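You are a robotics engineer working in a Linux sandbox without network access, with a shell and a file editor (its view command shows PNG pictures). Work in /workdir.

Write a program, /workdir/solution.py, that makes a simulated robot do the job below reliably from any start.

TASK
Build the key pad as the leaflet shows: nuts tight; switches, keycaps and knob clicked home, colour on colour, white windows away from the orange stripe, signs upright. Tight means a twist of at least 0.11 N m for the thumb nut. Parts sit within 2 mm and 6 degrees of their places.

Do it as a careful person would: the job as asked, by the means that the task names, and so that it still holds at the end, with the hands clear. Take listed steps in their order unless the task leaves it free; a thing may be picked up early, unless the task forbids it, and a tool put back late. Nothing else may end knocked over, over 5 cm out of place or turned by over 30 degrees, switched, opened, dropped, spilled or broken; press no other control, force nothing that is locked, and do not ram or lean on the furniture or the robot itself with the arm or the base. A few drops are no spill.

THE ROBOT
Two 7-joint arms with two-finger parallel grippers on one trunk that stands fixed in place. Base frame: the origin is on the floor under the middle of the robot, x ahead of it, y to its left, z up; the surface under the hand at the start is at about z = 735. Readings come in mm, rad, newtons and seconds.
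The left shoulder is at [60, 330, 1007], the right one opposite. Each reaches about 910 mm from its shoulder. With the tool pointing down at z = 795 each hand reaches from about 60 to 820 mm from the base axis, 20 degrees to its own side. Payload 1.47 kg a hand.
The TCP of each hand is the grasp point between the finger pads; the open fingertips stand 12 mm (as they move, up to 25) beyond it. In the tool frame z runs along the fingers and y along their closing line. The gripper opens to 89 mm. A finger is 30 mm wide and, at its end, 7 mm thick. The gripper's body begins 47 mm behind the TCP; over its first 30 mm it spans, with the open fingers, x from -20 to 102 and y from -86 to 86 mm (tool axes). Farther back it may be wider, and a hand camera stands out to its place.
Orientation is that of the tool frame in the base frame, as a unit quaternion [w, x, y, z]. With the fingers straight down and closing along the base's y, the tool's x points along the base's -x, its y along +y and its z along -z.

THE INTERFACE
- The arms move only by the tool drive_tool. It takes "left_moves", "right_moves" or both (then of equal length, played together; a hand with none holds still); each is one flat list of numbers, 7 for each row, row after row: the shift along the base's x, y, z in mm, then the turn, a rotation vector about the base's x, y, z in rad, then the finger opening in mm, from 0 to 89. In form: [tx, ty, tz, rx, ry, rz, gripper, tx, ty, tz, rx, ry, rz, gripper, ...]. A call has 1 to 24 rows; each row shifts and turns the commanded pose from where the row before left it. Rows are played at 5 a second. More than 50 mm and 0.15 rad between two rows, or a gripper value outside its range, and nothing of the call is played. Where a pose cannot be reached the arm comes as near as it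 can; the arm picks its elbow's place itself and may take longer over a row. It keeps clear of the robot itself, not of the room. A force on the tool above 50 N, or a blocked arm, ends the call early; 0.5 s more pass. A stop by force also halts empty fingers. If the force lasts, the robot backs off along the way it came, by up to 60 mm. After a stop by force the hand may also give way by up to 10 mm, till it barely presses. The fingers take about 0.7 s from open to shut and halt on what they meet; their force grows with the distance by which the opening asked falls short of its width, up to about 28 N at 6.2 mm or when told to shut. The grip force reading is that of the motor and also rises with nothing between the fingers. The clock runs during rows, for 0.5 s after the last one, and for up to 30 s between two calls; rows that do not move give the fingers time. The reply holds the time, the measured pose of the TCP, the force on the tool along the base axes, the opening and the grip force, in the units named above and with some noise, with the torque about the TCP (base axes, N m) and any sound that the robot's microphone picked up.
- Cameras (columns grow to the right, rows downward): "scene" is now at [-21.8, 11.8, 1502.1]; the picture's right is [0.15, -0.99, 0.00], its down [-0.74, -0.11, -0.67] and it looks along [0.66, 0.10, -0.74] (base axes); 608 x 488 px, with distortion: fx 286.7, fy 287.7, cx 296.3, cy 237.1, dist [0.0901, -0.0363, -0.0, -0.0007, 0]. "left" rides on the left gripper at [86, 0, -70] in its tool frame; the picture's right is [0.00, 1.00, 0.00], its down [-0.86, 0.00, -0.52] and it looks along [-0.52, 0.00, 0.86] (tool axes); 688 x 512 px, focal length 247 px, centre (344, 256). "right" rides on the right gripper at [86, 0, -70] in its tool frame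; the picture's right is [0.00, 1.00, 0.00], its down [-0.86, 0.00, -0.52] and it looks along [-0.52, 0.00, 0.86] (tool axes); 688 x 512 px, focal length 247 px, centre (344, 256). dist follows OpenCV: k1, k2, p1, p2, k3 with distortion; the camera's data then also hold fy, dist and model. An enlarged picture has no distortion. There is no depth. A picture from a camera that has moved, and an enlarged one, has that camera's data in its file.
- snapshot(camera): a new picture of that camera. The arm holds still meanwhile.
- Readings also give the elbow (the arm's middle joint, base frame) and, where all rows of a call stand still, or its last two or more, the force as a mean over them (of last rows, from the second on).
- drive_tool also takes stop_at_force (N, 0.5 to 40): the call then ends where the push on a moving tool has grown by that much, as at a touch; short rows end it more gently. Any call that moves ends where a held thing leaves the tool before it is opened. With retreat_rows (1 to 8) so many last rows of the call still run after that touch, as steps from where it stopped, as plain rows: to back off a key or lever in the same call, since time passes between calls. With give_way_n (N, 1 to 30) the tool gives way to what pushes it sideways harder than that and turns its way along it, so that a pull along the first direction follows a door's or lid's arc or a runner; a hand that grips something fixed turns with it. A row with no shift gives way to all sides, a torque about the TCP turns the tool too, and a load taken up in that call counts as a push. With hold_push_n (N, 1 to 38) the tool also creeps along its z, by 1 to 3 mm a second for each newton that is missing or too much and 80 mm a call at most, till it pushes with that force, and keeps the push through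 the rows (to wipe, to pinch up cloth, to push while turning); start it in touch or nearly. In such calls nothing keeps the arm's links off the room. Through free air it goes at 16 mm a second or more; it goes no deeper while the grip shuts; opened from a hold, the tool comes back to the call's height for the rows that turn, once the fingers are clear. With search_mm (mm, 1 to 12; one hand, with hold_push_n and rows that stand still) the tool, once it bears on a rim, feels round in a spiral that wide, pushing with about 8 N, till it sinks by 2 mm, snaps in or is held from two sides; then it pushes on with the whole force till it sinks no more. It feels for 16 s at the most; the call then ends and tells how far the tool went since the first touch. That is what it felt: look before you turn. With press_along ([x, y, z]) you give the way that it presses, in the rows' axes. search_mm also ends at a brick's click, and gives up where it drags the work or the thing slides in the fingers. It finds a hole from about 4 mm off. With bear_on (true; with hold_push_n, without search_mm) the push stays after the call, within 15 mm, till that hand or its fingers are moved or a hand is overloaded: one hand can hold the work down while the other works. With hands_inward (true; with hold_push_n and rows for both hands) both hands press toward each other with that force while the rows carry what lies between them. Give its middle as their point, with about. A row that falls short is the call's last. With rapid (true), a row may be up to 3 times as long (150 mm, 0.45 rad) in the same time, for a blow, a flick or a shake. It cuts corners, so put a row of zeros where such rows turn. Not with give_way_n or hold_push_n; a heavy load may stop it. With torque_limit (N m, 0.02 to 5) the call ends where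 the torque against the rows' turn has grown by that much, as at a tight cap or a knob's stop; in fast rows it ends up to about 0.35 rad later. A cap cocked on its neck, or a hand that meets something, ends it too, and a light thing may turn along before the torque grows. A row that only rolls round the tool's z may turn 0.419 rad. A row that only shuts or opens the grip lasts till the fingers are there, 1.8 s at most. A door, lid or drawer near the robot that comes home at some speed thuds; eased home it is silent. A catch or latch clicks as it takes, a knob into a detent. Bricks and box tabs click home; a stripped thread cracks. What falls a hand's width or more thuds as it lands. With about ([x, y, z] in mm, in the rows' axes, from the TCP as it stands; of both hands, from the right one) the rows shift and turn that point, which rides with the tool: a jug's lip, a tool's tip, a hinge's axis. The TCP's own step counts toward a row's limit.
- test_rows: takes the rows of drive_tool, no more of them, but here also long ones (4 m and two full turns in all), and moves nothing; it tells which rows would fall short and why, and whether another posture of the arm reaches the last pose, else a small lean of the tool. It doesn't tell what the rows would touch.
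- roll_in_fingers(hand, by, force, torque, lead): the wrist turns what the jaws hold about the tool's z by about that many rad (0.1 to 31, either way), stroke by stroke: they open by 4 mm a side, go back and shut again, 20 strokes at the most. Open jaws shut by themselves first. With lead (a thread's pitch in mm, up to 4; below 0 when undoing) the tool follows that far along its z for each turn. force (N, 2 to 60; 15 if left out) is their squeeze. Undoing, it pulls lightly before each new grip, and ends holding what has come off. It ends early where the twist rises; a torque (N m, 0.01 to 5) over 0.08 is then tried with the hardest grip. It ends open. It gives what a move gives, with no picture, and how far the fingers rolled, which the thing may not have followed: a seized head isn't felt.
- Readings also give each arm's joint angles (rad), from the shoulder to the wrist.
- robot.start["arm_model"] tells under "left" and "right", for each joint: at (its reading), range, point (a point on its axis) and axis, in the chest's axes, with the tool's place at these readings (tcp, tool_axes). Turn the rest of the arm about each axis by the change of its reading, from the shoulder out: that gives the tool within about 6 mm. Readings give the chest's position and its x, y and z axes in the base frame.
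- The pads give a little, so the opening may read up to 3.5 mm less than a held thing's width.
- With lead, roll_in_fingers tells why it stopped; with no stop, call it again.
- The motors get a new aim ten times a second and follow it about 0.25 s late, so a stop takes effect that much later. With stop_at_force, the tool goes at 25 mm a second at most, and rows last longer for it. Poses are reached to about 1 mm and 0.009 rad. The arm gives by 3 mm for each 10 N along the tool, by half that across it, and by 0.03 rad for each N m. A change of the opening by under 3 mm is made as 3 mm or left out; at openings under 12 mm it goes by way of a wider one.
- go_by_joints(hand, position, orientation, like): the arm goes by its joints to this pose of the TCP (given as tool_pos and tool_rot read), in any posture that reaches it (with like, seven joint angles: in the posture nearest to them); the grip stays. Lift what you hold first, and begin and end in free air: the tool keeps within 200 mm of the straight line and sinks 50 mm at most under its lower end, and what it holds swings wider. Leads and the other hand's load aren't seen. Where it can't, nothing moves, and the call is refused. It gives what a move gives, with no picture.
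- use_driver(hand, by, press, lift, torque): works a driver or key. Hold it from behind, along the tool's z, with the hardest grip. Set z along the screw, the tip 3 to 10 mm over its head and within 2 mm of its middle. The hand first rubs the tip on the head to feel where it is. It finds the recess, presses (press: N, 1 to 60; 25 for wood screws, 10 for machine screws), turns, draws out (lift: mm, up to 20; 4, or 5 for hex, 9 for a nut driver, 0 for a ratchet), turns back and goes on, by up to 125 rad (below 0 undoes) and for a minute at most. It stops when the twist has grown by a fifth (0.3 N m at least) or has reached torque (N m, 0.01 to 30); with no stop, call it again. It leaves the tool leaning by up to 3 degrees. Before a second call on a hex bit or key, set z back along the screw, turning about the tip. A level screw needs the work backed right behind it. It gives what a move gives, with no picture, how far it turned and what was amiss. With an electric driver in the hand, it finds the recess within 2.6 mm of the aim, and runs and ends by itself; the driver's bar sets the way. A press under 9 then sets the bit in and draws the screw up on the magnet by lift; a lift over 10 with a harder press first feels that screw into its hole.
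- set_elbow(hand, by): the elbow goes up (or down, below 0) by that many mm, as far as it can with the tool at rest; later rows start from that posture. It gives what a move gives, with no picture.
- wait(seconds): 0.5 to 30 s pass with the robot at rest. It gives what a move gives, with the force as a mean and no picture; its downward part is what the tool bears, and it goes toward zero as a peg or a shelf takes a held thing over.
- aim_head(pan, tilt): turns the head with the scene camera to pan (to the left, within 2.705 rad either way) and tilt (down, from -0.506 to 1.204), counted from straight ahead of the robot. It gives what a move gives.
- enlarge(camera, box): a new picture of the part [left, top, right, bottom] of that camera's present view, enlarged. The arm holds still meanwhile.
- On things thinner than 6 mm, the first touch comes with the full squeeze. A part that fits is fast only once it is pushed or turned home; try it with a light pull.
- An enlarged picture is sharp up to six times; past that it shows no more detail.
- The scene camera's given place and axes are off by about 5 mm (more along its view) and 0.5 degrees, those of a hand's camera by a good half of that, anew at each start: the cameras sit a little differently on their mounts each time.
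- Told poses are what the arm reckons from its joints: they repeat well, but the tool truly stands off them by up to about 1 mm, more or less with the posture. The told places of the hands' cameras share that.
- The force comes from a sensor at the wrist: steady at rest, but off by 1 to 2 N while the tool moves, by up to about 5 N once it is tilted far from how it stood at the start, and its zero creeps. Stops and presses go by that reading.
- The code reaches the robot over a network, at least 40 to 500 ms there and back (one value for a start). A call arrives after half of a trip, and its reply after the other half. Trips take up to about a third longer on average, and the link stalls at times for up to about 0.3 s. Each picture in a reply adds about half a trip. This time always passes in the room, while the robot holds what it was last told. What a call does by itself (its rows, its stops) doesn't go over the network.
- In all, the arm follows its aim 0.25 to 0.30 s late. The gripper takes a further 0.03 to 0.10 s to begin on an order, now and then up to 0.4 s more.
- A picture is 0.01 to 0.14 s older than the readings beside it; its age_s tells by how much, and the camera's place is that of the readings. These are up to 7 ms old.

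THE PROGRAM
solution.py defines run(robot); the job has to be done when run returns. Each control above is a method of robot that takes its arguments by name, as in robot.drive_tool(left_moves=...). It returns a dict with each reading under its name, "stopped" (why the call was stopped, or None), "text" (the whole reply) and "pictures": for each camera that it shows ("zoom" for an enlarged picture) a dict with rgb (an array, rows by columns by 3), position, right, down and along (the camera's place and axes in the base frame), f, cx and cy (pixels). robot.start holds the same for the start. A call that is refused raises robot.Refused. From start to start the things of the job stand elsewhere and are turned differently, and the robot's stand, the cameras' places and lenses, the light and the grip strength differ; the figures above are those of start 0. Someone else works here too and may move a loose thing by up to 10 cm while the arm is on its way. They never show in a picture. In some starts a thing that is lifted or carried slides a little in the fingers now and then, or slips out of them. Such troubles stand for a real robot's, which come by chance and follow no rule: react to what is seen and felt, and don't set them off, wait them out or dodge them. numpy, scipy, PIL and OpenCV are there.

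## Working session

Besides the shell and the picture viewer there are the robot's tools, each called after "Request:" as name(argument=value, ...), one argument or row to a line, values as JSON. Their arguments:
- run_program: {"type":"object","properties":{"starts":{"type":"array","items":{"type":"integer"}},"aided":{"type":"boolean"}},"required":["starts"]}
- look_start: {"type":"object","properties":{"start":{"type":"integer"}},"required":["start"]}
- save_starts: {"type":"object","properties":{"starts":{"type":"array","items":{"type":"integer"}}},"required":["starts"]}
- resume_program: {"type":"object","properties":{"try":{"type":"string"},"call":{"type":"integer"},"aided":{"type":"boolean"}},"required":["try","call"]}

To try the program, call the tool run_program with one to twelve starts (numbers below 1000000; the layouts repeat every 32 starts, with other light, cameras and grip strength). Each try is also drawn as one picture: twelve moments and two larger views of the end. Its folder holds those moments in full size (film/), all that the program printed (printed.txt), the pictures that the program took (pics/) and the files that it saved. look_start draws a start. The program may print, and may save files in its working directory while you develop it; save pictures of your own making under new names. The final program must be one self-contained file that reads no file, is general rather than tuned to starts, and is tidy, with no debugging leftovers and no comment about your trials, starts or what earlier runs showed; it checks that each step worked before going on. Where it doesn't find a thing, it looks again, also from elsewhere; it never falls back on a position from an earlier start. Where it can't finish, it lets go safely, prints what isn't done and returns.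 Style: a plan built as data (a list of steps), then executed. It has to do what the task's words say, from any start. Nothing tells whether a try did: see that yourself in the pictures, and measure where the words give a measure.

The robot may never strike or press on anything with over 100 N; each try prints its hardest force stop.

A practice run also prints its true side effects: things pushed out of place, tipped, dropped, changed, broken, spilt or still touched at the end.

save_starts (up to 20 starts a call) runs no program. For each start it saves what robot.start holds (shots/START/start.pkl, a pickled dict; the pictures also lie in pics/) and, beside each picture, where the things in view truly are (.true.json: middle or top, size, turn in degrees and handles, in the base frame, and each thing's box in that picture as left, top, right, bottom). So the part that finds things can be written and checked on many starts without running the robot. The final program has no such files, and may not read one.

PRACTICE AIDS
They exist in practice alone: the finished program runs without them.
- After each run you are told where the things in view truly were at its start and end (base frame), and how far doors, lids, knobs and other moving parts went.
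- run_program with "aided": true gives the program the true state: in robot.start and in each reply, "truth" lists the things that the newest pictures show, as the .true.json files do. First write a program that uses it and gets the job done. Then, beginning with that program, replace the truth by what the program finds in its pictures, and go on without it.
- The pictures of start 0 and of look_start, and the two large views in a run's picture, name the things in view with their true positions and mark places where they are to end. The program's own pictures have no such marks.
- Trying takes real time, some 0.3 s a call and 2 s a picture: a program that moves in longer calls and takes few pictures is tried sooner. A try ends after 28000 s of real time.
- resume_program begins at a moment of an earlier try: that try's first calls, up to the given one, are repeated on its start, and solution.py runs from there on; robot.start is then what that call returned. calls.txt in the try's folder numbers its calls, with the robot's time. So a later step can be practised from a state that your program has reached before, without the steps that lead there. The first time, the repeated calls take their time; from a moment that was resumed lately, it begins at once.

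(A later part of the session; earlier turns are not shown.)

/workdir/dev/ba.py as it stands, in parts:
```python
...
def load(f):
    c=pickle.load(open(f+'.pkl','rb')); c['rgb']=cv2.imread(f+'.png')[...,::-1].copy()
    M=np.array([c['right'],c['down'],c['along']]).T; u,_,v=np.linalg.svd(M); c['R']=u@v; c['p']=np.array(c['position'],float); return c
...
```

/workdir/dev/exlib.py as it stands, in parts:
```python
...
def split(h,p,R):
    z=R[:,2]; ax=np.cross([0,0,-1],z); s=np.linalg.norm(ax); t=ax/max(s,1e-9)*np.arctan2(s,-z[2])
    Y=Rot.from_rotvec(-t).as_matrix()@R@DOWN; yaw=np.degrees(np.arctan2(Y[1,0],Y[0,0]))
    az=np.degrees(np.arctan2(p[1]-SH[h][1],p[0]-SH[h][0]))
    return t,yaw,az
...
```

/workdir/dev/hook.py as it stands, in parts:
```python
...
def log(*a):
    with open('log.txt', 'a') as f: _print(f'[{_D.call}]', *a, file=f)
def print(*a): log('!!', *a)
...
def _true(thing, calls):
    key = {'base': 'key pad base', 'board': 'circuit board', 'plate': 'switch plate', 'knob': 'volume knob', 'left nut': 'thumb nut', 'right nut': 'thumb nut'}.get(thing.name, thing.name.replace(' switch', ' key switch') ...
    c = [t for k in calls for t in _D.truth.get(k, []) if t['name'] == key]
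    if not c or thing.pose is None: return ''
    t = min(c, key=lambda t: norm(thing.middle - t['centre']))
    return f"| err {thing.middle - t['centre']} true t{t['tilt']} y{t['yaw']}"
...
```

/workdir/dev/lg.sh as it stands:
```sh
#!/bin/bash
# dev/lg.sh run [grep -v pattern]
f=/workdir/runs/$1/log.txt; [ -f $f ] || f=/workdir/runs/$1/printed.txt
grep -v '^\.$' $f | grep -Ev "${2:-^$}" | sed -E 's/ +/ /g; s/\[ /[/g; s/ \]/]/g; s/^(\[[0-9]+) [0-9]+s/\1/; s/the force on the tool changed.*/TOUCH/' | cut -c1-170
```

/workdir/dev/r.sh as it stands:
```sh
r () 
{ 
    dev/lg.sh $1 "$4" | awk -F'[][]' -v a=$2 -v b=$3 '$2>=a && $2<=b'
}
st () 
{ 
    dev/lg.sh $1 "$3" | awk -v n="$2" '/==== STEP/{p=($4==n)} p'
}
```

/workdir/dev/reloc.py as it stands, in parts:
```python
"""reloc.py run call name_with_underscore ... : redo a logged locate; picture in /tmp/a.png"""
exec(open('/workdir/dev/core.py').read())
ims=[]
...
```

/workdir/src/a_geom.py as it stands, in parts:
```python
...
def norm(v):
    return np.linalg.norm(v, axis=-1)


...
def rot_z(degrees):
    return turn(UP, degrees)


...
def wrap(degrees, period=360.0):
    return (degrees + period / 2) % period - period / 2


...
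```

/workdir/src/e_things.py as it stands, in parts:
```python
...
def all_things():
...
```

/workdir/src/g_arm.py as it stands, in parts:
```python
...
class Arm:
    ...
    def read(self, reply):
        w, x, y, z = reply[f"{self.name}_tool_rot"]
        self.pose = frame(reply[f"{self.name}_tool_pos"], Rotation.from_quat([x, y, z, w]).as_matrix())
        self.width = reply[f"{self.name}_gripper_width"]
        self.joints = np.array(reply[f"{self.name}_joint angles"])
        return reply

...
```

Request:
run_program(
  starts=[3,6,9,14,16,18,22,23],
  aided=true,
)

```text
start 3: the program ran to its end; ended at 2065 s after 985 calls; force stops 0; side effects: none; picture: runs/028_start3/film.png
truly, at the start (base frame, mm): key pad base middle [615.0, 252.0, 752.0], turned -88.0 degrees; circuit board middle [693.0, 490.0, 762.0], turned -88.0 degrees; switch plate middle [718.0, 19.0, 753.0], turned -88.0 degrees; thumb nut middle [649.0, 83.0, 745.0], turned -88.0 degrees; thumb nut middle [563.0, 93.0, 745.0], turned -8.0 degrees; red key switch middle [527.0, 463.0, 747.0], turned -170.0 degrees; red keycap middle [606.0, 39.0, 745.0], turned -88.0 degrees; orange key switch middle [582.0, 575.0, 747.0], turned 28.0 degrees; orange keycap middle [508.0, 14.0, 741.0], turned 17.0 degrees; yellow key switch middle [528.0, 401.0, 747.0], turned 16.0 degrees; yellow keycap middle [559.0, 61.0, 745.0], turned -88.0 degrees; green key switch middle [739.0, 543.0, 746.0], turned -127.0 degrees; green keycap middle [545.0, -25.0, 745.0], turned 94.0 degrees; blue key switch middle [491.0, 569.0, 742.0], turned 12.0 degrees; blue keycap middle [600.0, 98.0, 745.0], turned -57.0 degrees; purple key switch middle [597.0, 426.0, 754.0], turned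 -88.0 degrees
truly, at the end (base frame, mm): key pad base middle [402.0, -59.0, 752.0], turned -90.0 degrees; circuit board middle [402.0, -60.0, 766.0], turned -90.0 degrees; switch plate middle [402.0, -60.0, 759.0], turned -90.0 degrees; thumb nut middle [402.0, 15.0, 767.0], turned -86.0 degrees; thumb nut middle [401.0, -133.0, 767.0], turned -52.0 degrees; red key switch middle [527.0, 463.0, 747.0], turned -170.0 degrees; red keycap middle [606.0, 39.0, 745.0], turned -88.0 degrees; orange key switch middle [582.0, 575.0, 747.0], turned 28.0 degrees; orange keycap middle [508.0, 15.0, 741.0], turned 20.0 degrees; yellow key switch middle [418.0, -52.0, 763.0], turned -91.0 degrees; yellow keycap middle [418.0, -52.0, 773.0], turned -91.0 degrees; green key switch middle [418.0, -71.0, 763.0], turned -90.0 degrees; green keycap middle [418.0, -71.0, 773.0], turned -90.0 degrees; blue key switch middle [491.0, 569.0, 742.0], turned 12.0 degrees; blue keycap middle [600.0, 98.0, 745.0], turned -57.0 degrees; purple key switch middle [597.0, 426.0, 754.0], turned -88.0 degrees
end at 2065s step 19 cpu 385 real 5270

start 6: the program ran to its end; ended at 2033 s after 1020 calls; force stops 0; side effects: none; picture: runs/028_start6/film.png
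truly, at the start (base frame, mm): key pad base middle [694.0, 148.0, 752.0], turned -96.0 degrees; circuit board middle [653.0, 503.0, 755.0], turned -6.0 degrees; switch plate middle [759.0, -95.0, 753.0], turned -95.0 degrees; thumb nut middle [698.0, -25.0, 745.0], turned -95.0 degrees; thumb nut middle [681.0, -114.0, 745.0], turned -64.0 degrees; red key switch middle [891.0, 384.0, 742.0], turned 142.0 degrees; red keycap middle [649.0, -64.0, 745.0], turned -95.0 degrees; orange key switch middle [748.0, 513.0, 742.0], turned 18.0 degrees; orange keycap middle [581.0, -166.0, 745.0], turned -7.0 degrees; yellow key switch middle [629.0, 404.0, 756.0], turned -41.0 degrees; yellow keycap middle [609.0, -2.0, 745.0], turned -134.0 degrees; green key switch middle [834.0, 447.0, 748.0], turned 109.0 degrees; green keycap middle [646.0, -110.0, 745.0], turned -95.0 degrees; blue key switch middle [636.0, 297.0, 747.0], turned -31.0 degrees; blue keycap middle [653.0, -18.0, 745.0], turned -95.0 degrees; purple key switch middle [780.0, 440.0, 748.0], turned 141.0 degrees
truly, at the end (base frame, mm): key pad base middle [420.0, 0.0, 752.0], turned -89.0 degrees; circuit board middle [421.0, -1.0, 766.0], turned -89.0 degrees; switch plate middle [420.0, 0.0, 759.0], turned -89.0 degrees; thumb nut middle [421.0, -74.0, 767.0], turned 97.0 degrees; thumb nut middle [419.0, 74.0, 767.0], turned -123.0 degrees; red keycap middle [649.0, -64.0, 745.0], turned -95.0 degrees; orange key switch middle [748.0, 513.0, 742.0], turned 18.0 degrees; orange keycap middle [581.0, -166.0, 745.0], turned -7.0 degrees; yellow key switch middle [436.0, 8.0, 763.0], turned -89.0 degrees; yellow keycap middle [436.0, 8.0, 773.0], turned -88.0 degrees; green key switch middle [436.0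, -11.0, 763.0], turned -89.0 degrees; green keycap middle [436.0, -11.0, 773.0], turned -89.0 degrees; blue key switch middle [636.0, 297.0, 747.0], turned -31.0 degrees; blue keycap middle [653.0, -18.0, 745.0], turned -95.0 degrees; purple keycap middle [602.0, -83.0, 745.0], turned -95.0 degrees; pink keycap middle [642.0, -155.0, 745.0], turned -95.0 degrees
end at 2033s step 19 cpu 436 real 5313

start 9: the program ran to its end; ended at 2307 s after 1534 calls; force stops 0; side effects: none; picture: runs/028_start9/film.png
truly, at the start (base frame, mm): key pad base middle [592.0, 129.0, 752.0], turned -86.0 degrees; circuit board middle [660.0, 371.0, 762.0], turned -86.0 degrees; switch plate middle [706.0, -98.0, 753.0], turned -86.0 degrees; thumb nut middle [650.0, -23.0, 745.0], turned 175.0 degrees; thumb nut middle [647.0, -120.0, 745.0], turned 74.0 degrees; red key switch middle [601.0, 413.0, 748.0], turned 144.0 degrees; red keycap middle [593.0, -83.0, 745.0], turned -86.0 degrees; orange key switch middle [492.0, 369.0, 747.0], turned 67.0 degrees; orange keycap middle [552.0, -155.0, 745.0], turned -86.0 degrees; yellow key switch middle [542.0, 485.0, 742.0], turned 9.0 degrees; yellow keycap middle [546.0, -64.0, 745.0], turned -86.0 degrees; green key switch middle [456.0, 215.0, 743.0], turned -37.0 degrees; green keycap middle [597.0, -129.0, 745.0], turned -86.0 degrees; blue key switch middle [463.0, 338.0, 742.0], turned -79.0 degrees; blue keycap middle [645.0, -192.0, 745.0], turned 92.0 degrees; purple key switch middle [460.0, 398.0, 742.0], turned 88.0 degrees
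truly, at the end (base frame, mm): key pad base middle [400.0, -3.0, 752.0], turned -90.0 degrees; circuit board middle [401.0, -3.0, 766.0], turned -90.0 degrees; switch plate middle [401.0, -4.0, 759.0], turned -90.0 degrees; thumb nut middle [401.0, 71.0, 767.0], turned 176.0 degrees; thumb nut middle [400.0, -77.0, 767.0], turned 71.0 degrees; red key switch middle [597.0, 413.0, 748.0], turned 143.0 degrees; red keycap middle [593.0, -83.0, 745.0], turned -86.0 degrees; orange key switch middle [487.0, 371.0, 747.0], turned 66.0 degrees; orange keycap middle [552.0, -155.0, 745.0], turned -86.0 degrees; yellow key switch middle [515.0, 322.0, 754.0], turned 154.0 degrees; yellow keycap middle [545.0, -64.0, 745.0], turned -86.0 degrees; green key switch middle [417.0, -15.0, 763.0], turned -90.0 degrees; green keycap middle [596.0, -129.0, 745.0], turned -86.0 degrees; blue key switch middle [460.0, 334.0, 742.0], turned -82.0 degrees; blue keycap middle [645.0, -192.0, 745.0], turned 92.0 degrees; purple key switch middle [462.0, 403.0, 742.0], turned 69.0 degrees
end at 2307s step 6 cpu 523 real 5926

start 14: the program ran to its end; ended at 1638 s after 817 calls; force stops 0; side effects: none; picture: runs/028_start14/film.png
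truly, at the start (base frame, mm): key pad base middle [580.0, 59.0, 752.0], turned -92.0 degrees; circuit board middle [672.0, 292.0, 762.0], turned -92.0 degrees; switch plate middle [669.0, -179.0, 753.0], turned -92.0 degrees; thumb nut middle [605.0, -112.0, 745.0], turned -92.0 degrees; thumb nut middle [568.0, -111.0, 745.0], turned 18.0 degrees; red key switch middle [764.0, 320.0, 742.0], turned -112.0 degrees; red keycap middle [518.0, -140.0, 745.0], turned 40.0 degrees; orange key switch middle [506.0, 378.0, 748.0], turned -86.0 degrees; orange keycap middle [502.0, -212.0, 745.0], turned 73.0 degrees; yellow key switch middle [607.0, 279.0, 748.0], turned 98.0 degrees; yellow keycap middle [470.0, -92.0, 741.0], turned -85.0 degrees; green key switch middle [605.0, 376.0, 748.0], turned -37.0 degrees; green keycap middle [462.0, -223.0, 741.0], turned 127.0 degrees; blue key switch middle [502.0, 236.0, 747.0], turned 12.0 degrees; blue keycap middle [532.0, -85.0, 745.0], turned 107.0 degrees; purple key switch middle [479.0, 244.0, 742.0], turned -160.0 degrees
truly, at the end (base frame, mm): key pad base middle [419.0, 28.0, 752.0], turned -90.0 degrees; circuit board middle [420.0, 29.0, 766.0], turned -90.0 degrees; switch plate middle [419.0, 28.0, 759.0], turned -90.0 degrees; thumb nut middle [419.0, 102.0, 767.0], turned -154.0 degrees; thumb nut middle [420.0, -46.0, 767.0], turned 11.0 degrees; red keycap middle [518.0, -140.0, 745.0], turned 40.0 degrees; orange key switch middle [506.0, 378.0, 748.0], turned -87.0 degrees; orange keycap middle [502.0, -212.0, 745.0], turned 73.0 degrees; yellow key switch middle [435.0, 36.0, 763.0], turned -90.0 degrees; yellow keycap middle [435.0, 36.0, 773.0], turned -90.0 degrees; green key switch middle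 [435.0, 17.0, 763.0], turned -90.0 degrees; green keycap middle [435.0, 17.0, 773.0], turned -84.0 degrees; blue key switch middle [502.0, 236.0, 747.0], turned 12.0 degrees; blue keycap middle [532.0, -85.0, 745.0], turned 107.0 degrees; purple key switch middle [479.0, 244.0, 742.0], turned -160.0 degrees; purple keycap middle [509.0, -258.0, 745.0], turned 126.0 degrees
end at 1638s step 19 cpu 295 real 4251

start 16: the program ran to its end; ended at 1951 s after 1126 calls; force stops 0; side effects: none; picture: runs/028_start16/film.png
truly, at the start (base frame, mm): key pad base middle [659.0, 90.0, 752.0], turned -100.0 degrees; circuit board middle [783.0, 307.0, 762.0], turned -100.0 degrees; switch plate middle [714.0, -159.0, 753.0], turned -100.0 degrees; thumb nut middle [674.0, -60.0, 745.0], turned 159.0 degrees; thumb nut middle [663.0, -145.0, 745.0], turned 9.0 degrees; red key switch middle [663.0, 421.0, 747.0], turned -45.0 degrees; red keycap middle [553.0, -136.0, 745.0], turned 47.0 degrees; orange key switch middle [622.0, 364.0, 747.0], turned -174.0 degrees; orange keycap middle [550.0, -177.0, 745.0], turned -100.0 degrees; yellow key switch middle [832.0, 349.0, 746.0], turned -10.0 degrees; yellow keycap middle [669.0, -110.0, 745.0], turned -85.0 degrees; green key switch middle [610.0, 249.0, 748.0], turned 77.0 degrees; green keycap middle [612.0, -111.0, 745.0], turned -162.0 degrees; blue key switch middle [745.0, 386.0, 748.0], turned -79.0 degrees; blue keycap middle [581.0, -53.0, 745.0], turned -18.0 degrees; purple key switch middle [676.0, 264.0, 754.0], turned -100.0 degrees
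truly, at the end (base frame, mm): key pad base middle [420.0, 0.0, 752.0], turned -90.0 degrees; circuit board middle [421.0, 0.0, 766.0], turned -90.0 degrees; switch plate middle [421.0, 0.0, 759.0], turned -90.0 degrees; thumb nut middle [420.0, 74.0, 767.0], turned 12.0 degrees; thumb nut middle [420.0, -74.0, 767.0], turned -95.0 degrees; red key switch middle [663.0, 422.0, 747.0], turned -45.0 degrees; red keycap middle [553.0, -136.0, 745.0], turned 47.0 degrees; orange key switch middle [622.0, 365.0, 747.0], turned -175.0 degrees; orange keycap middle [550.0, -177.0, 745.0], turned -100.0 degrees; yellow key switch middle [437.0, 8.0, 763.0], turned -90.0 degrees; yellow keycap middle [437.0, 8.0, 773.0], turned -90.0 degrees; green key switch middle [437.0, -11.0, 763.0], turned -89.0 degrees; green keycap middle [437.0, -11.0, 773.0], turned -89.0 degrees; blue key switch middle [746.0, 387.0, 748.0], turned -79.0 degrees; blue keycap middle [581.0, -53.0, 745.0], turned -18.0 degrees; purple key switch middle [677.0, 265.0, 754.0], turned -100.0 degrees
end at 1951s step 19 cpu 444 real 5205

start 18: the program ran to its end; ended at 2040 s after 1057 calls; force stops 0; side effects: none; picture: runs/028_start18/film.png
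truly, at the start (base frame, mm): key pad base middle [620.0, 256.0, 752.0], turned -83.0 degrees; circuit board middle [677.0, 500.0, 762.0], turned -83.0 degrees; switch plate middle [744.0, 34.0, 753.0], turned -83.0 degrees; thumb nut middle [805.0, 10.0, 741.0], turned -91.0 degrees; thumb nut middle [677.0, 96.0, 745.0], turned 59.0 degrees; red key switch middle [579.0, 579.0, 747.0], turned 21.0 degrees; red keycap middle [630.0, 44.0, 745.0], turned -83.0 degrees; orange key switch middle [493.0, 535.0, 756.0], turned -150.0 degrees; orange keycap middle [592.0, -30.0, 745.0], turned -83.0 degrees; yellow key switch middle [610.0, 478.0, 748.0], turned 150.0 degrees; yellow keycap middle [641.0, 81.0, 745.0], turned 35.0 degrees; green key switch middle [746.0, 533.0, 742.0], turned 133.0 degrees; green keycap middle [635.0, -2.0, 745.0], turned -83.0 degrees; blue key switch middle [490.0, 456.0, 742.0], turned 14.0 degrees; blue keycap middle [672.0, -8.0, 745.0], turned 37.0 degrees; purple key switch middle [587.0, 428.0, 754.0], turned -83.0 degrees
truly, at the end (base frame, mm): key pad base middle [420.0, 0.0, 752.0], turned -89.0 degrees; circuit board middle [421.0, -1.0, 766.0], turned -89.0 degrees; switch plate middle [420.0, -1.0, 759.0], turned -89.0 degrees; thumb nut middle [421.0, -74.0, 767.0], turned 143.0 degrees; thumb nut middle [420.0, 73.0, 767.0], turned 31.0 degrees; red key switch middle [579.0, 579.0, 747.0], turned 21.0 degrees; red keycap middle [630.0, 44.0, 745.0], turned -83.0 degrees; orange key switch middle [493.0, 535.0, 756.0], turned -150.0 degrees; orange keycap middle [592.0, -30.0, 745.0], turned -83.0 degrees; yellow key switch middle [436.0, 7.0, 763.0], turned -88.0 degrees; yellow keycap middle [436.0, 7.0,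 773.0], turned -88.0 degrees; green key switch middle [437.0, -12.0, 763.0], turned -89.0 degrees; green keycap middle [437.0, -12.0, 773.0], turned -89.0 degrees; blue key switch middle [490.0, 456.0, 742.0], turned 14.0 degrees; blue keycap middle [672.0, -8.0, 745.0], turned 37.0 degrees; purple key switch middle [587.0, 428.0, 754.0], turned -83.0 degrees
end at 2040s step 19 cpu 438 real 5242

start 22: the program ran to its end; ended at 1929 s after 936 calls; force stops 0; side effects: none; picture: runs/028_start22/film.png
truly, at the start (base frame, mm): key pad base middle [675.0, 146.0, 752.0], turned -97.0 degrees; circuit board middle [789.0, 369.0, 762.0], turned -97.0 degrees; switch plate middle [741.0, -99.0, 753.0], turned -97.0 degrees; thumb nut middle [683.0, -26.0, 745.0], turned -97.0 degrees; thumb nut middle [687.0, -91.0, 745.0], turned 151.0 degrees; red key switch middle [626.0, 513.0, 742.0], turned -78.0 degrees; red keycap middle [525.0, -129.0, 741.0], turned -105.0 degrees; orange key switch middle [877.0, 334.0, 743.0], turned 64.0 degrees; orange keycap middle [578.0, -125.0, 745.0], turned -97.0 degrees; yellow key switch middle [628.0, 435.0, 749.0], turned -34.0 degrees; yellow keycap middle [585.0, 4.0, 745.0], turned -149.0 degrees; green key switch middle [833.0, 410.0, 746.0], turned 84.0 degrees; green keycap middle [566.0, -159.0, 745.0], turned 78.0 degrees; blue key switch middle [612.0, 313.0, 748.0], turned -11.0 degrees; blue keycap middle [639.0, -16.0, 745.0], turned -97.0 degrees; purple key switch middle [677.0, 473.0, 747.0], turned -93.0 degrees
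truly, at the end (base frame, mm): key pad base middle [420.0, -2.0, 752.0], turned -89.0 degrees; circuit board middle [420.0, -3.0, 766.0], turned -89.0 degrees; switch plate middle [421.0, -3.0, 759.0], turned -89.0 degrees; thumb nut middle [421.0, -76.0, 767.0], turned -109.0 degrees; thumb nut middle [419.0, 72.0, 767.0], turned 145.0 degrees; red key switch middle [626.0, 513.0, 742.0], turned -78.0 degrees; red keycap middle [524.0, -130.0, 741.0], turned -104.0 degrees; orange key switch middle [877.0, 334.0, 743.0], turned 64.0 degrees; orange keycap middle [578.0, -125.0, 745.0], turned -97.0 degrees; yellow key switch middle [436.0, 6.0, 763.0], turned -90.0 degrees; yellow keycap middle [436.0, 6.0, 773.0], turned -91.0 degrees; green key switch middle [437.0, -13.0, 763.0], turned -89.0 degrees; green keycap middle [437.0, -13.0, 773.0], turned -88.0 degrees; blue key switch middle [612.0, 313.0, 748.0], turned -11.0 degrees; blue keycap middle [639.0, -16.0, 745.0], turned -97.0 degrees; purple keycap middle [628.0, -69.0, 745.0], turned -70.0 degrees
end at 1928s step 19 cpu 382 real 5076

start 23: the program ran to its end; ended at 2172 s after 1018 calls; force stops 0; side effects: none; picture: runs/028_start23/film.png
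truly, at the start (base frame, mm): key pad base middle [609.0, 180.0, 752.0], turned -79.0 degrees; circuit board middle [648.0, 428.0, 762.0], turned -79.0 degrees; switch plate middle [748.0, -32.0, 753.0], turned -79.0 degrees; thumb nut middle [670.0, 19.0, 745.0], turned -79.0 degrees; thumb nut middle [823.0, -105.0, 741.0], turned 138.0 degrees; red key switch middle [597.0, 395.0, 748.0], turned -86.0 degrees; red keycap middle [525.0, -32.0, 741.0], turned -163.0 degrees; orange key switch middle [499.0, 317.0, 747.0], turned 115.0 degrees; orange keycap middle [601.0, -107.0, 745.0], turned -79.0 degrees; yellow key switch middle [480.0, 415.0, 751.0], turned 154.0 degrees; yellow keycap middle [589.0, 21.0, 745.0], turned 95.0 degrees; green key switch middle [572.0, 472.0, 748.0], turned 170.0 degrees; green keycap middle [640.0, -63.0, 745.0], turned -10.0 degrees; blue key switch middle [468.0, 473.0, 747.0], turned -19.0 degrees; blue keycap middle [625.0, 15.0, 745.0], turned -79.0 degrees; purple key switch middle [469.0, 352.0, 742.0], turned -160.0 degrees
truly, at the end (base frame, mm): key pad base middle [402.0, -1.0, 752.0], turned -89.0 degrees; circuit board middle [403.0, -1.0, 766.0], turned -89.0 degrees; switch plate middle [403.0, -1.0, 759.0], turned -89.0 degrees; thumb nut middle [403.0, -75.0, 767.0], turned -138.0 degrees; thumb nut middle [402.0, 73.0, 767.0], turned 128.0 degrees; red key switch middle [597.0, 395.0, 748.0], turned -86.0 degrees; red keycap middle [522.0, -33.0, 741.0], turned -159.0 degrees; orange key switch middle [499.0, 317.0, 747.0], turned 115.0 degrees; orange keycap middle [601.0, -107.0, 745.0], turned -79.0 degrees; yellow key switch middle [419.0, 7.0, 763.0], turned -88.0 degrees; yellow keycap middle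 [419.0, 7.0, 773.0], turned -89.0 degrees; green key switch middle [419.0, -12.0, 763.0], turned -89.0 degrees; green keycap middle [419.0, -12.0, 773.0], turned -88.0 degrees; blue key switch middle [468.0, 473.0, 747.0], turned -19.0 degrees; blue keycap middle [625.0, 15.0, 745.0], turned -79.0 degrees; purple key switch middle [469.0, 352.0, 742.0], turned -160.0 degrees
end at 2171s step 19 cpu 413 real 5473
```

```bash
cd /workdir; mkdir -p bak/028; cp src/*.py bak/028; . dev/r.sh; st 028_start14 12 'state|unreach' | cut -c1-200 | head -70
```

```text
[636] ==== STEP 12 green keycap
[644] locate green keycap r s2.07 known [461.6 -222.9 735.6] t1 y126 moved [-0.8 0.2 2.1] | err [-0.3 0.2 0.7] true t0 y127.0
[645] grasp worth 79 w18+6 lean 0 rel 1 at [12.4 0. 30.3] strain 0.08 roll 22 way 1
[647] hover e0.61 shift [-0.2 0.2 0.2]
[652] in hand w15.6 e0.64 s1.65/1.77 known [-0. 0. 0.8] [-1.7 2.2 -0.9]
[656] !! green keycap: test drop
[665] refit base e[0.36, 0.77, 0.77] [1.8 -0.4 0.1] dyaw 0.0 z 734.4
[665] locate green keycap r s2.03 known [436. 16.7 768.1] t1 y-84 moved [1.9 -1.4 -1.9] OFFSET [0.3 1.8 5.8] | err [0.9 -0.2 0.2] true t0 y-84.0
[669] drive {'hold_push_n': 12} [436.3, 17.2, 804.2] F [-2.3, -4.7, 12.2] w 0.0 
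[670] drive {'hold_push_n': 24} [436.4, 17.2, 802.8] F [-6.7, -8.2, 24.2] w 0.0 HEARD snap 
[679] refit base e[0.63, 0.71, 0.73] [-1.3 0.4 -0.1] dyaw 0.1 z 734.4
[679] locate green keycap r s1.97 known [434.9 17. 766.9] t1 y-84 moved [-1. 0.3 -1.2] OFFSET [0.2 0.5 5.9] | err [-0.1 0.1 0.] true t0 y-84.0
```

```bash
cd /workdir; cat > dev/brief.sh <<'E'
#!/bin/bash
grep -E "STEP|\] locate |lowered on|!!|FAILED|DONE|survey|nudge|hold_push" /workdir/runs/$1/log.txt | sed -n "/STEP ${2:-0} /,\$p" | sed -E 's/.*locate .* . s([0-9.-]+).* (t[0-9]+) y-?[0-9]+ moved.*/L\2/; s/.*lowered on table.* (t[0-9]+) y.*/put\1/; s/.*lowered on base.*/SEAT/; s/.*lowered on switch.*/FOAM/; s/.*!! [a-z ]+: (.{0,60}).*/<\1>/; s/.*==== STEP/\n#/; s/.*survey; missing/SURVEY/; s/.*nudge.*/NUDGE/; s/.*hold_push_n.: ([0-9]+).*HEARD.*/click\1/; s/.*hold_push_n.: ([0-9]+).*/p\1/' | tr '\n' ' ' | sed 's/#/\n#/g' | cut -c1-${3:-900}; echo
E
chmod +x dev/brief.sh; dev/brief.sh 028_start9 0 2500
```

```text
 
# 0 base SURVEY [] Lt0 putt0 Lt0  
# 1 board Lt0 SEAT Lt0  
# 2 plate Lt0 SEAT Lt1  
# 3 left nut Lt1 <test drop> Lt1 Lt0  
# 4 right nut Lt0 <test drop> Lt1 SEAT Lt1 Lt0  
# 5 green switch Lt135 <test drop> Lt109 putt39 Lt35 SEAT Lt0 click12 Lt0  
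# 6 yellow switch Lt109 <test drop> Lt128 <the yellow switch is not where it was> SURVEY [] Lt109 putt89 Lt110 putt40 Lt35 FOAM Lt2 FOAM Lt2 FOAM Lt2 FOAM Lt1 FOAM Lt1 FOAM Lt1 FOAM Lt2 FOAM Lt3 FOAM Lt1 FOAM Lt1 FOAM Lt1 FOAM Lt2 FOAM Lt2 FOAM Lt2 FOAM Lt2 FOAM Lt2 FOAM Lt4 FOAM Lt2 FOAM Lt1 FOAM Lt0 FOAM Lt1 FOAM Lt1 FOAM Lt3 FOAM Lt1 FOAM Lt0 FOAM Lt0 FOAM Lt1 FOAM Lt2 FOAM Lt0 FOAM Lt1 FOAM Lt2 FOAM Lt2 FOAM Lt1 FOAM Lt1 FOAM Lt1 FOAM [1530] FAILED at yellow switch 
```

```bash
cd /workdir; . dev/r.sh; st 028_start9 6 'state|unreach|refit|drive|lined|hover' | cut -c1-170 | sed -n 1,64p
```

```text
[476] ==== STEP 6 yellow switch
[482] locate yellow switch l s1.65 TURN? [541.1 483.6 742.8] t109 y-81 moved [0.6 -0.3 1.5] | err [-1.1 -0.2 0.4] true t110 y9.0
[483] grasp worth 17 w16+10 lean 10 rel 99 at [-9. 0. 23.5] strain -0.36 roll 80 way 1
[490] in hand w15.6 e0.79 s0.05/0.37 known [0.2 0. -0.3] [87.4 -2. 16.5]
[494] !! yellow switch: test drop
[502] locate yellow switch l s-0.00 TURN? [440.5 400. 786.4] t128 y-153 moved [-33.5 53.7 31.6] | err [70.5 -45.7 12.] true t110 y-139.0
[502] !! yellow switch: the yellow switch is not where it was
[536] survey; missing []
[551] locate yellow switch r s1.65 TURN? [403.2 391.6 742.8] t109 y41 moved [0.2 -0.2 0.4] | err [-0.6 -0.5 0.4] true t110 y-139.0
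[552] grasp worth -25 w16+11 lean 40 rel 145 at [-11.8 -0. 21.6] strain 0.90 roll 55 way 1
[559] in hand w15.2 e0.90 s1.20/1.22 turn? [-0.6 -0.2 0.] [12.2 -0.9 -7.9]
[563] lowered on table [440.9 209.1 742.8] t89 y45 [0.8 -0.6 -0.1]
[573] locate yellow switch r s1.41 TURN? [439.5 210.1 742.8] t110 y-29 moved [-2.3 0.3 -1.1] | err [0.4 -0.3 0.3] true t110 y-120.0
[574] grasp worth 19 w16+10 lean 10 rel 100 at [-10.7 0. 22.8] strain 0.58 roll 94 way 1
[581] in hand w15.6 e0.85 s1.44/1.44 known [0.1 -0. -0.1] [-88.2 -1.1 -15.7]
[585] lowered on table [440.6 209.4 742.] t40 y-45 [0.1 -0.1 0.5]
[596] locate yellow switch r s2.15 known [440.8 208.5 742.5] t35 y-135 moved [0.5 -1.1 0.2] | err [0.3 -1. 0.6] true t35 y-135.0
[597] grasp worth 63 w16+10 lean 0 rel 35 at [-12.1 -0. 22.9] strain 0.61 roll 79 way 1
[604] in hand w15.6 e0.82 s1.02/1.02 known [-0.8 0.2 0.8] [-1. -0.8 -0.5]
[607] in hand w15.6 e0.93 s0.56/0.57 known [0. -0. -0.] [0.2 -1.9 -0.2]
[609] in hand w15.6 e0.89 s0.65/0.65 known [0.1 -0.1 -0.1] [0.7 -2.3 0.2]
[610] lowered on switch tray [-0.3 0.1 0.1]
[620] locate yellow switch r s2.21 known [519.1 319.5 752.4] t2 y154 moved [-1.3 0.2 -0.6] | err [-0.9 -0.5 -0.3] true t0 y154.0
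[621] grasp worth 58 w16+10 lean 40 rel 39 at [-12.7 -0. 23.7] strain 0.59 roll 9 way 1
[628] in hand w15.6 e0.92 s0.95/0.96 known [0.7 -0.1 -0.1] [-2.6 -1.7 -1.3]
[631] in hand w15.6 e0.92 s0.70/0.71 known [0.8 -0.1 -0.1] [-2.3 -2.1 -0.9]
[633] in hand w15.6 e0.94 s0.65/0.65 known [0.7 -0.1 -0.] [-2.6 -2. -1.3]
[634] lowered on switch tray [0. -0.4 -0.3]
[644] locate yellow switch r s2.16 known [519.4 319.9 752.1] t2 y153 moved [-0.5 0.2 -0.2] | err [-0.6 -0.1 -0.6] true t0 y154.0
[645] grasp worth 59 w16+10 lean 35 rel 34 at [-12. -0. 23.3] strain 0.66 roll 9 way 1
[652] in hand w16.0 e0.92 s0.87/0.87 known [-0.1 -0. -0.2] [2.2 -2.4 -1.9]
[655] in hand w16.0 e0.93 s0.71/0.71 known [-0. -0. -0.3] [2.3 -2.5 -2.]
[657] in hand w16.0 e0.89 s0.70/0.70 known [0.1 0. -0.4] [2.2 -2.7 -2.1]
[659] in hand w16.0 e0.89 s0.67/0.67 known [0.1 -0. -0.4] [2.5 -2.9 -1.8]
[661] in hand w16.0 e0.88 s0.63/0.63 known [0.2 -0. -0.5] [2.2 -2.9 -2.1]
[662] lowered on switch tray [-0.3 0.4 -0.]
[672] locate yellow switch r s2.16 known [519.4 319.3 752.1] t2 y153 moved [-0.7 -0.5 -0.4] | err [-0.6 -0.7 -0.6] true t0 y154.0
[673] grasp worth 58 w16+10 lean 45 rel 44 at [-12.6 0. 22.9] strain 0.51 roll 9 way 1
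[680] in hand w15.6 e0.92 s0.81/0.81 known [0.5 -0. -0.2] [0.3 -1.3 -0.5]
[683] in hand w15.6 e0.94 s0.70/0.70 known [0.6 -0.1 -0.3] [0.7 -1.4 -0.]
[685] in hand w15.6 e0.92 s0.66/0.66 known [0.7 -0.1 -0.3] [0.9 -1.9 0.1]
[686] lowered on switch tray [-0.8 -0.5 0.2]
[696] locate yellow switch r s2.21 known [520. 319.3 752.8] t1 y154 moved [-0.5 -0.2 0.6] | err [0. -0.7 0.2] true t0 y154.0
[697] grasp worth 59 w16+10 lean 35 rel 34 at [-11.5 0. 22.7] strain 0.67 roll 10 way 1
[704] in hand w15.6 e0.94 s1.00/1.00 known [0.4 -0.2 0.4] [0.3 -2.1 -0.1]
[707] in hand w15.6 e0.92 s0.65/0.65 known [0.7 -0.1 0.2] [0.2 -2.2 -0.4]
[709] in hand w15.6 e0.90 s0.68/0.67 known [0.8 -0.1 0.1] [-0. -2.4 -0.4]
[711] in hand w15.6 e0.87 s0.64/0.55 known [1.1 -0.1 -0.2] [0.4 -2. -0.1]
[713] in hand w15.6 e0.89 s0.71/0.70 known [0.9 -0.1 -0.] [0.2 -2. -0.2]
[715] in hand w15.6 e0.90 s0.56/0.55 known [0.7 -0.2 0.2] [0.4 -2.5 0.2]
[717] lowered on switch tray [-1.2 0.3 0.4]
[727] locate yellow switch r s2.19 known [520.2 318.5 752.6] t1 y154 moved [-0.5 0.1 -0.5] | err [0.2 -0.5 -0.1] true t0 y154.0
[728] grasp worth 59 w16+10 lean 45 rel 46 at [-12.7 -0. 23.] strain 0.51 roll 10 way 1
[735] in hand w15.6 e0.90 s0.75/0.76 known [0.3 -0.1 0.] [0.7 1.3 1.]
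[738] in hand w15.6 e0.95 s0.83/0.83 known [0.7 -0.1 -0.3] [0.8 0.6 0.9]
[740] in hand w15.6 e0.91 s0.68/0.68 known [0.8 -0.1 -0.3] [1. 0.4 1.3]
[741] lowered on switch tray [-0. -0.2 0.6]
[751] locate yellow switch r s2.21 known [518.9 319.8 752.3] t1 y154 moved [-0.9 0.1 -0.3] | err [-0.1 -0.1 -0.4] true t0 y154.0
[752] grasp worth 58 w16+10 lean 35 rel 35 at [-12.2 0. 23.4] strain 0.67 roll 9 way 1
[759] in hand w15.6 e0.92 s0.81/0.81 known [0.5 -0.1 0.3] [0.5 -0.7 0.9]
[762] in hand w15.6 e0.93 s0.90/0.90 known [0.7 -0. 0.1] [0.8 -1. 0.5]
[764] in hand w15.6 e0.90 s0.77/0.77 known [0.8 -0.1 0.] [0.5 -1.2 1.]
[766] in hand w15.6 e0.89 s0.68/0.68 known [0.7 -0. 0.1] [0.4 -0.9 0.6]
[767] lowered on switch tray [-0.7 -0.3 1.2]
```

```bash
cd /workdir; cat > dev/offs.py <<'E'
import re,glob,sys,numpy as np
R={}
for f in sorted(sum([glob.glob(f'/workdir/runs/{p}_start*/log.txt') for p in sys.argv[1:]],[])):
    for blk in open(f).read().split('==== STEP ')[1:]:
        name=blk.split('\n')[0].split(' ',1)[1]; kind=name.split()[-1]
        o=[list(map(float,m.split())) for m in re.findall(r'locate '+name+r' .*OFFSET \[([^\]]*)\]',blk)]
        if o and 'FAILED' not in blk: R.setdefault(kind,[]).append((f.split('/')[3],name,o[max(len(o)-2,0)],o[-1]))
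np.set_printoptions(precision=1,suppress=True,linewidth=200)
for k,v in R.items():
    a=np.array([x[2] for x in v]); b=np.array([x[3] for x in v])
    print(k,len(v)); 
    for n,m in (('before',a),('after',b)): print('  ',n,*[np.percentile(m[:,j],[5,50,90,97,100]) for j in range(3)])
    for x in v:
        if x[2][2]>3.5 or x[3][2]>3.2: print('     ',x)
E
python dev/offs.py 021 022 023 028
```

```text
board 32
   before [0.3 0.6 1.2 1.4 2.6] [-1.  -0.3  5.5  6.8  7. ] [0.3 0.8 5.1 6.4 6.5]
   after [0.3 0.6 1.2 1.3 1.4] [-1.  -0.3  0.5  1.2  1.9] [0.3 0.6 2.6 3.1 3.8]
      ('021_start13', 'board', [0.5, 7.0, 5.2], [1.1, 0.4, 3.0])
      ('021_start7', 'board', [1.1, 5.9, 6.4], [0.6, -0.3, 0.5])
      ('021_start8', 'board', [0.3, 6.8, 6.5], [1.3, -0.2, 0.5])
      ('023_start17', 'board', [2.6, 5.9, 5.9], [1.4, 0.5, 0.4])
      ('028_start3', 'board', [1.2, 1.2, 3.8], [1.2, 1.2, 3.8])
plate 32
   before [0.3 0.8 1.4 1.6 2. ] [-1.3 -0.5  2.   5.1  5.8] [0.2 0.7 2.  4.5 4.6]
   after [0.2 0.8 1.4 1.6 2. ] [-1.3 -0.5  0.9  2.2  3.6] [0.2 0.6 1.5 2.  2.2]
      ('021_start14', 'plate', [0.6, 5.1, 4.6], [0.7, -1.0, 1.1])
      ('022_start34', 'plate', [0.9, 5.8, 4.5], [0.1, -0.4, 0.4])
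nut 64
   before [0.3 0.6 1.  1.1 1.5] [4.5 5.2 5.8 6.  6.4] [0.1 0.5 1.2 1.5 1.6]
   after [0.2 0.6 1.  1.1 1.3] [-0.1  0.5  0.9  1.   1.2] [0.2 0.4 0.9 1.5 1.8]
switch 177
   before [0.2 0.4 0.8 0.9 1.4] [1.2 1.8 2.4 2.8 3.4] [0.5 1.2 2.1 2.5 2.9]
   after [0.1 0.3 0.6 0.9 1.3] [-0.3  0.5  1.2  1.5  1.9] [0.5 1.3 2.1 2.4 2.9]
keycap 163
   before [0.1 0.4 0.7 0.9 1.4] [1.  1.7 2.5 2.8 3.5] [0.8 2.2 3.6 4.3 6.2]
   after [0.1 0.3 0.7 0.9 1.3] [-0.2  0.5  0.9  1.3  1.8] [0.6 1.9 3.5 4.1 5.9]
      ('021_start11', 'green keycap', [0.2, 1.3, 3.7], [0.2, 0.9, 3.4])
      ('021_start11', 'yellow keycap', [0.3, 1.4, 4.1], [0.1, 0.6, 2.5])
      ('021_start14', 'orange keycap', [0.4, 1.6, 2.8], [1.3, 0.4, 5.5])
      ('021_start14', 'blue keycap', [0.7, 1.4, 3.6], [0.3, 0.5, 2.3])
      ('021_start15', 'green keycap', [0.3, 1.7, 3.9], [0.2, 0.3, 2.7])
      ('021_start15', 'orange keycap', [0.4, 2.1, 3.7], [0.3, 0.2, 0.4])
      ('021_start9', 'pink keycap', [0.7, 1.9, 6.2], [0.4, 0.6, 3.1])
      ('022_start10', 'red keycap', [1.1, 1.6, 4.0], [0.3, 0.2, 1.0])
      ('022_start10', 'pink keycap', [0.3, 3.5, 2.3], [0.5, 0.5, 3.4])
      ('022_start34', 'green keycap', [0.0, 2.2, 2.3], [1.0, 0.7, 3.6])
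      ('022_start34', 'orange keycap', [0.4, 1.4, 4.0], [0.6, 0.9, 2.7])
      ('022_start34', 'blue keycap', [0.7, 2.1, 3.8], [0.3, 0.5, 1.6])
      ('022_start5', 'green keycap', [0.7, 1.8, 2.8], [0.9, 0.8, 3.7])
      ('022_start5', 'orange keycap', [0.4, 1.9, 3.1], [0.9, 0.7, 4.4])
      ('022_start8', 'green keycap', [0.2, 1.0, 2.8], [0.6, 0.5, 4.1])
      ('022_start8', 'yellow keycap', [0.3, 1.1, 2.0], [0.6, 0.7, 3.7])
      ('023_start16', 'blue keycap', [0.6, 2.2, 2.0], [0.7, -0.2, 3.7])
      ('023_start17', 'yellow keycap', [0.5, 1.5, 5.0], [0.1, 0.5, 4.1])
      ('023_start17', 'orange keycap', [0.3, 1.4, 3.3], [0.5, 0.8, 3.6])
      ('023_start17', 'purple keycap', [0.3, 2.0, 2.5], [0.4, 0.7, 3.8])
      ('023_start19', 'yellow keycap', [0.7, 2.7, 3.0], [0.8, 0.9, 4.6])
      ('023_start19', 'blue keycap', [0.9, 2.1, 6.2], [0.7, 1.6, 3.9])
      ('023_start20', 'red keycap', [0.3, 1.9, 3.7], [0.2, 0.5, 0.9])
      ('023_start20', 'purple keycap', [0.4, 1.5, 1.7], [0.6, 1.3, 4.5])
      ('023_start22', 'green keycap', [0.4, 1.8, 5.1], [0.3, 0.7, 2.2])
      ('023_start22', 'yellow keycap', [0.6, 1.7, 4.2], [0.2, 0.6, 1.9])
      ('023_start22', 'orange keycap', [0.3, 1.1, 2.2], [0.2, 0.6, 3.4])
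      ('023_start22', 'blue keycap', [0.5, 2.1, 2.4], [0.7, 0.9, 3.5])
      ('023_start23', 'green keycap', [0.2, 1.8, 2.2], [0.5, 0.3, 3.5])
      ('023_start23', 'blue keycap', [0.6, 2.4, 1.5], [0.3, -0.4, 3.4])
      ('028_start14', 'green keycap', [0.3, 1.8, 5.8], [0.2, 0.5, 5.9])
      ('028_start14', 'yellow keycap', [0.5, 1.7, 4.0], [0.1, 0.3, 2.4])
      ('028_start16', 'yellow keycap', [0.9, 1.6, 2.6], [0.8, 0.7, 3.7])
      ('028_start22', 'yellow keycap', [0.2, 2.1, 4.2], [0.2, 0.5, 2.6])
knob 28
   before [0.2 0.7 1.  1.1 1.2] [0.5 1.1 1.2 1.3 1.4] [0.3 1.  1.6 2.3 2.7]
   after [0.2 0.6 1.2 1.3 1.4] [-0.6 -0.1  0.3  0.3  0.5] [0.4 0.9 1.4 1.8 2.2]
```

```bash
cd /workdir; cat > dev/trueend.py <<'E'
exec(open('/workdir/dev/core.py').read())
W=all_things(); R={}
for d in sorted(sum([glob.glob(f'/workdir/runs/{p}_start*') for p in sys.argv[1:]],[])):
    try: T=pickle.load(open(d+'/truth.pkl','rb'))
    except Exception: continue
    last={}
    for c in sorted(T):
        b=[t for t in T[c] if t['name']=='key pad base']
        if b:
            for t in T[c]: last[t['name']]=(t,b[0])
    for n,t in W.items():
        key={'board':'circuit board','plate':'switch plate','knob':'volume knob'}.get(n,n.replace(' switch',' key switch'))
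        if t.place is not None and key in last:
            x,b=last[key]; loc=rot_z(-b['yaw'])@(np.array(x['centre'])-b['centre']); e=loc[:2]-t.place[:2,3]
            if norm(e)<6: R.setdefault(n.split()[-1],[]).append((norm(e),abs(wrap(x['yaw']-b['yaw'])),x['tilt'],x['centre'][2],d[-11:],n))
for k,v in R.items():
    a=np.array([x[:4] for x in v]); print(k,len(v),*[np.percentile(a[:,j],[0,50,90,97,100]) for j in range(4)])
    if k!='knob': print([(x[1],x[4],x[5]) for x in v if x[1]>=3])
E
OMP_NUM_THREADS=1 python dev/trueend.py 021 022 026 027 028; grep -h "locate plate" runs/02[1238]*/log.txt | grep -E "OFFSET \[[0-9. ]{4} *[23]\." | cut -c1-200
```

```text
board 36 [0.   1.   1.41 1.41 1.41] [0. 0. 0. 1. 1.] [0. 0. 0. 0. 0.] [766. 766. 766. 766. 766.]
[]
plate 36 [0.   1.   1.41 1.41 1.41] [0.   0.   0.   0.95 1.  ] [0. 0. 0. 0. 0.] [759. 759. 759. 759. 759.]
[]
keycap 89 [0.   0.85 1.39 1.49 1.52] [0. 1. 2. 3. 6.] [0. 0. 0. 0. 0.] [773. 773. 773. 773. 774.]
[(3.0, '021_start11', 'green keycap'), (3.0, '021_start15', 'green keycap'), (3.0, '022_start38', 'orange keycap'), (3.0, '/022_start8', 'green keycap'), (6.0, '028_start14', 'green keycap')]
switch 111 [0.   0.85 1.41 1.48 1.52] [0. 0. 1. 1. 1.] [0. 0. 0. 0. 0.] [763. 763. 763. 763. 763.]
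[]
[133] locate plate r s1.21 known [421.3   1.5 758.3] t2 y-90 moved [-0.2 -1.9  2.2] OFFSET [0.8 2.1 1.8] 
[235] locate plate r s1.16 known [400.1  -1.8 760. ] t2 y-90 moved [-0.4 -1.3  0.6] OFFSET [2.  3.6 2. ] 
```

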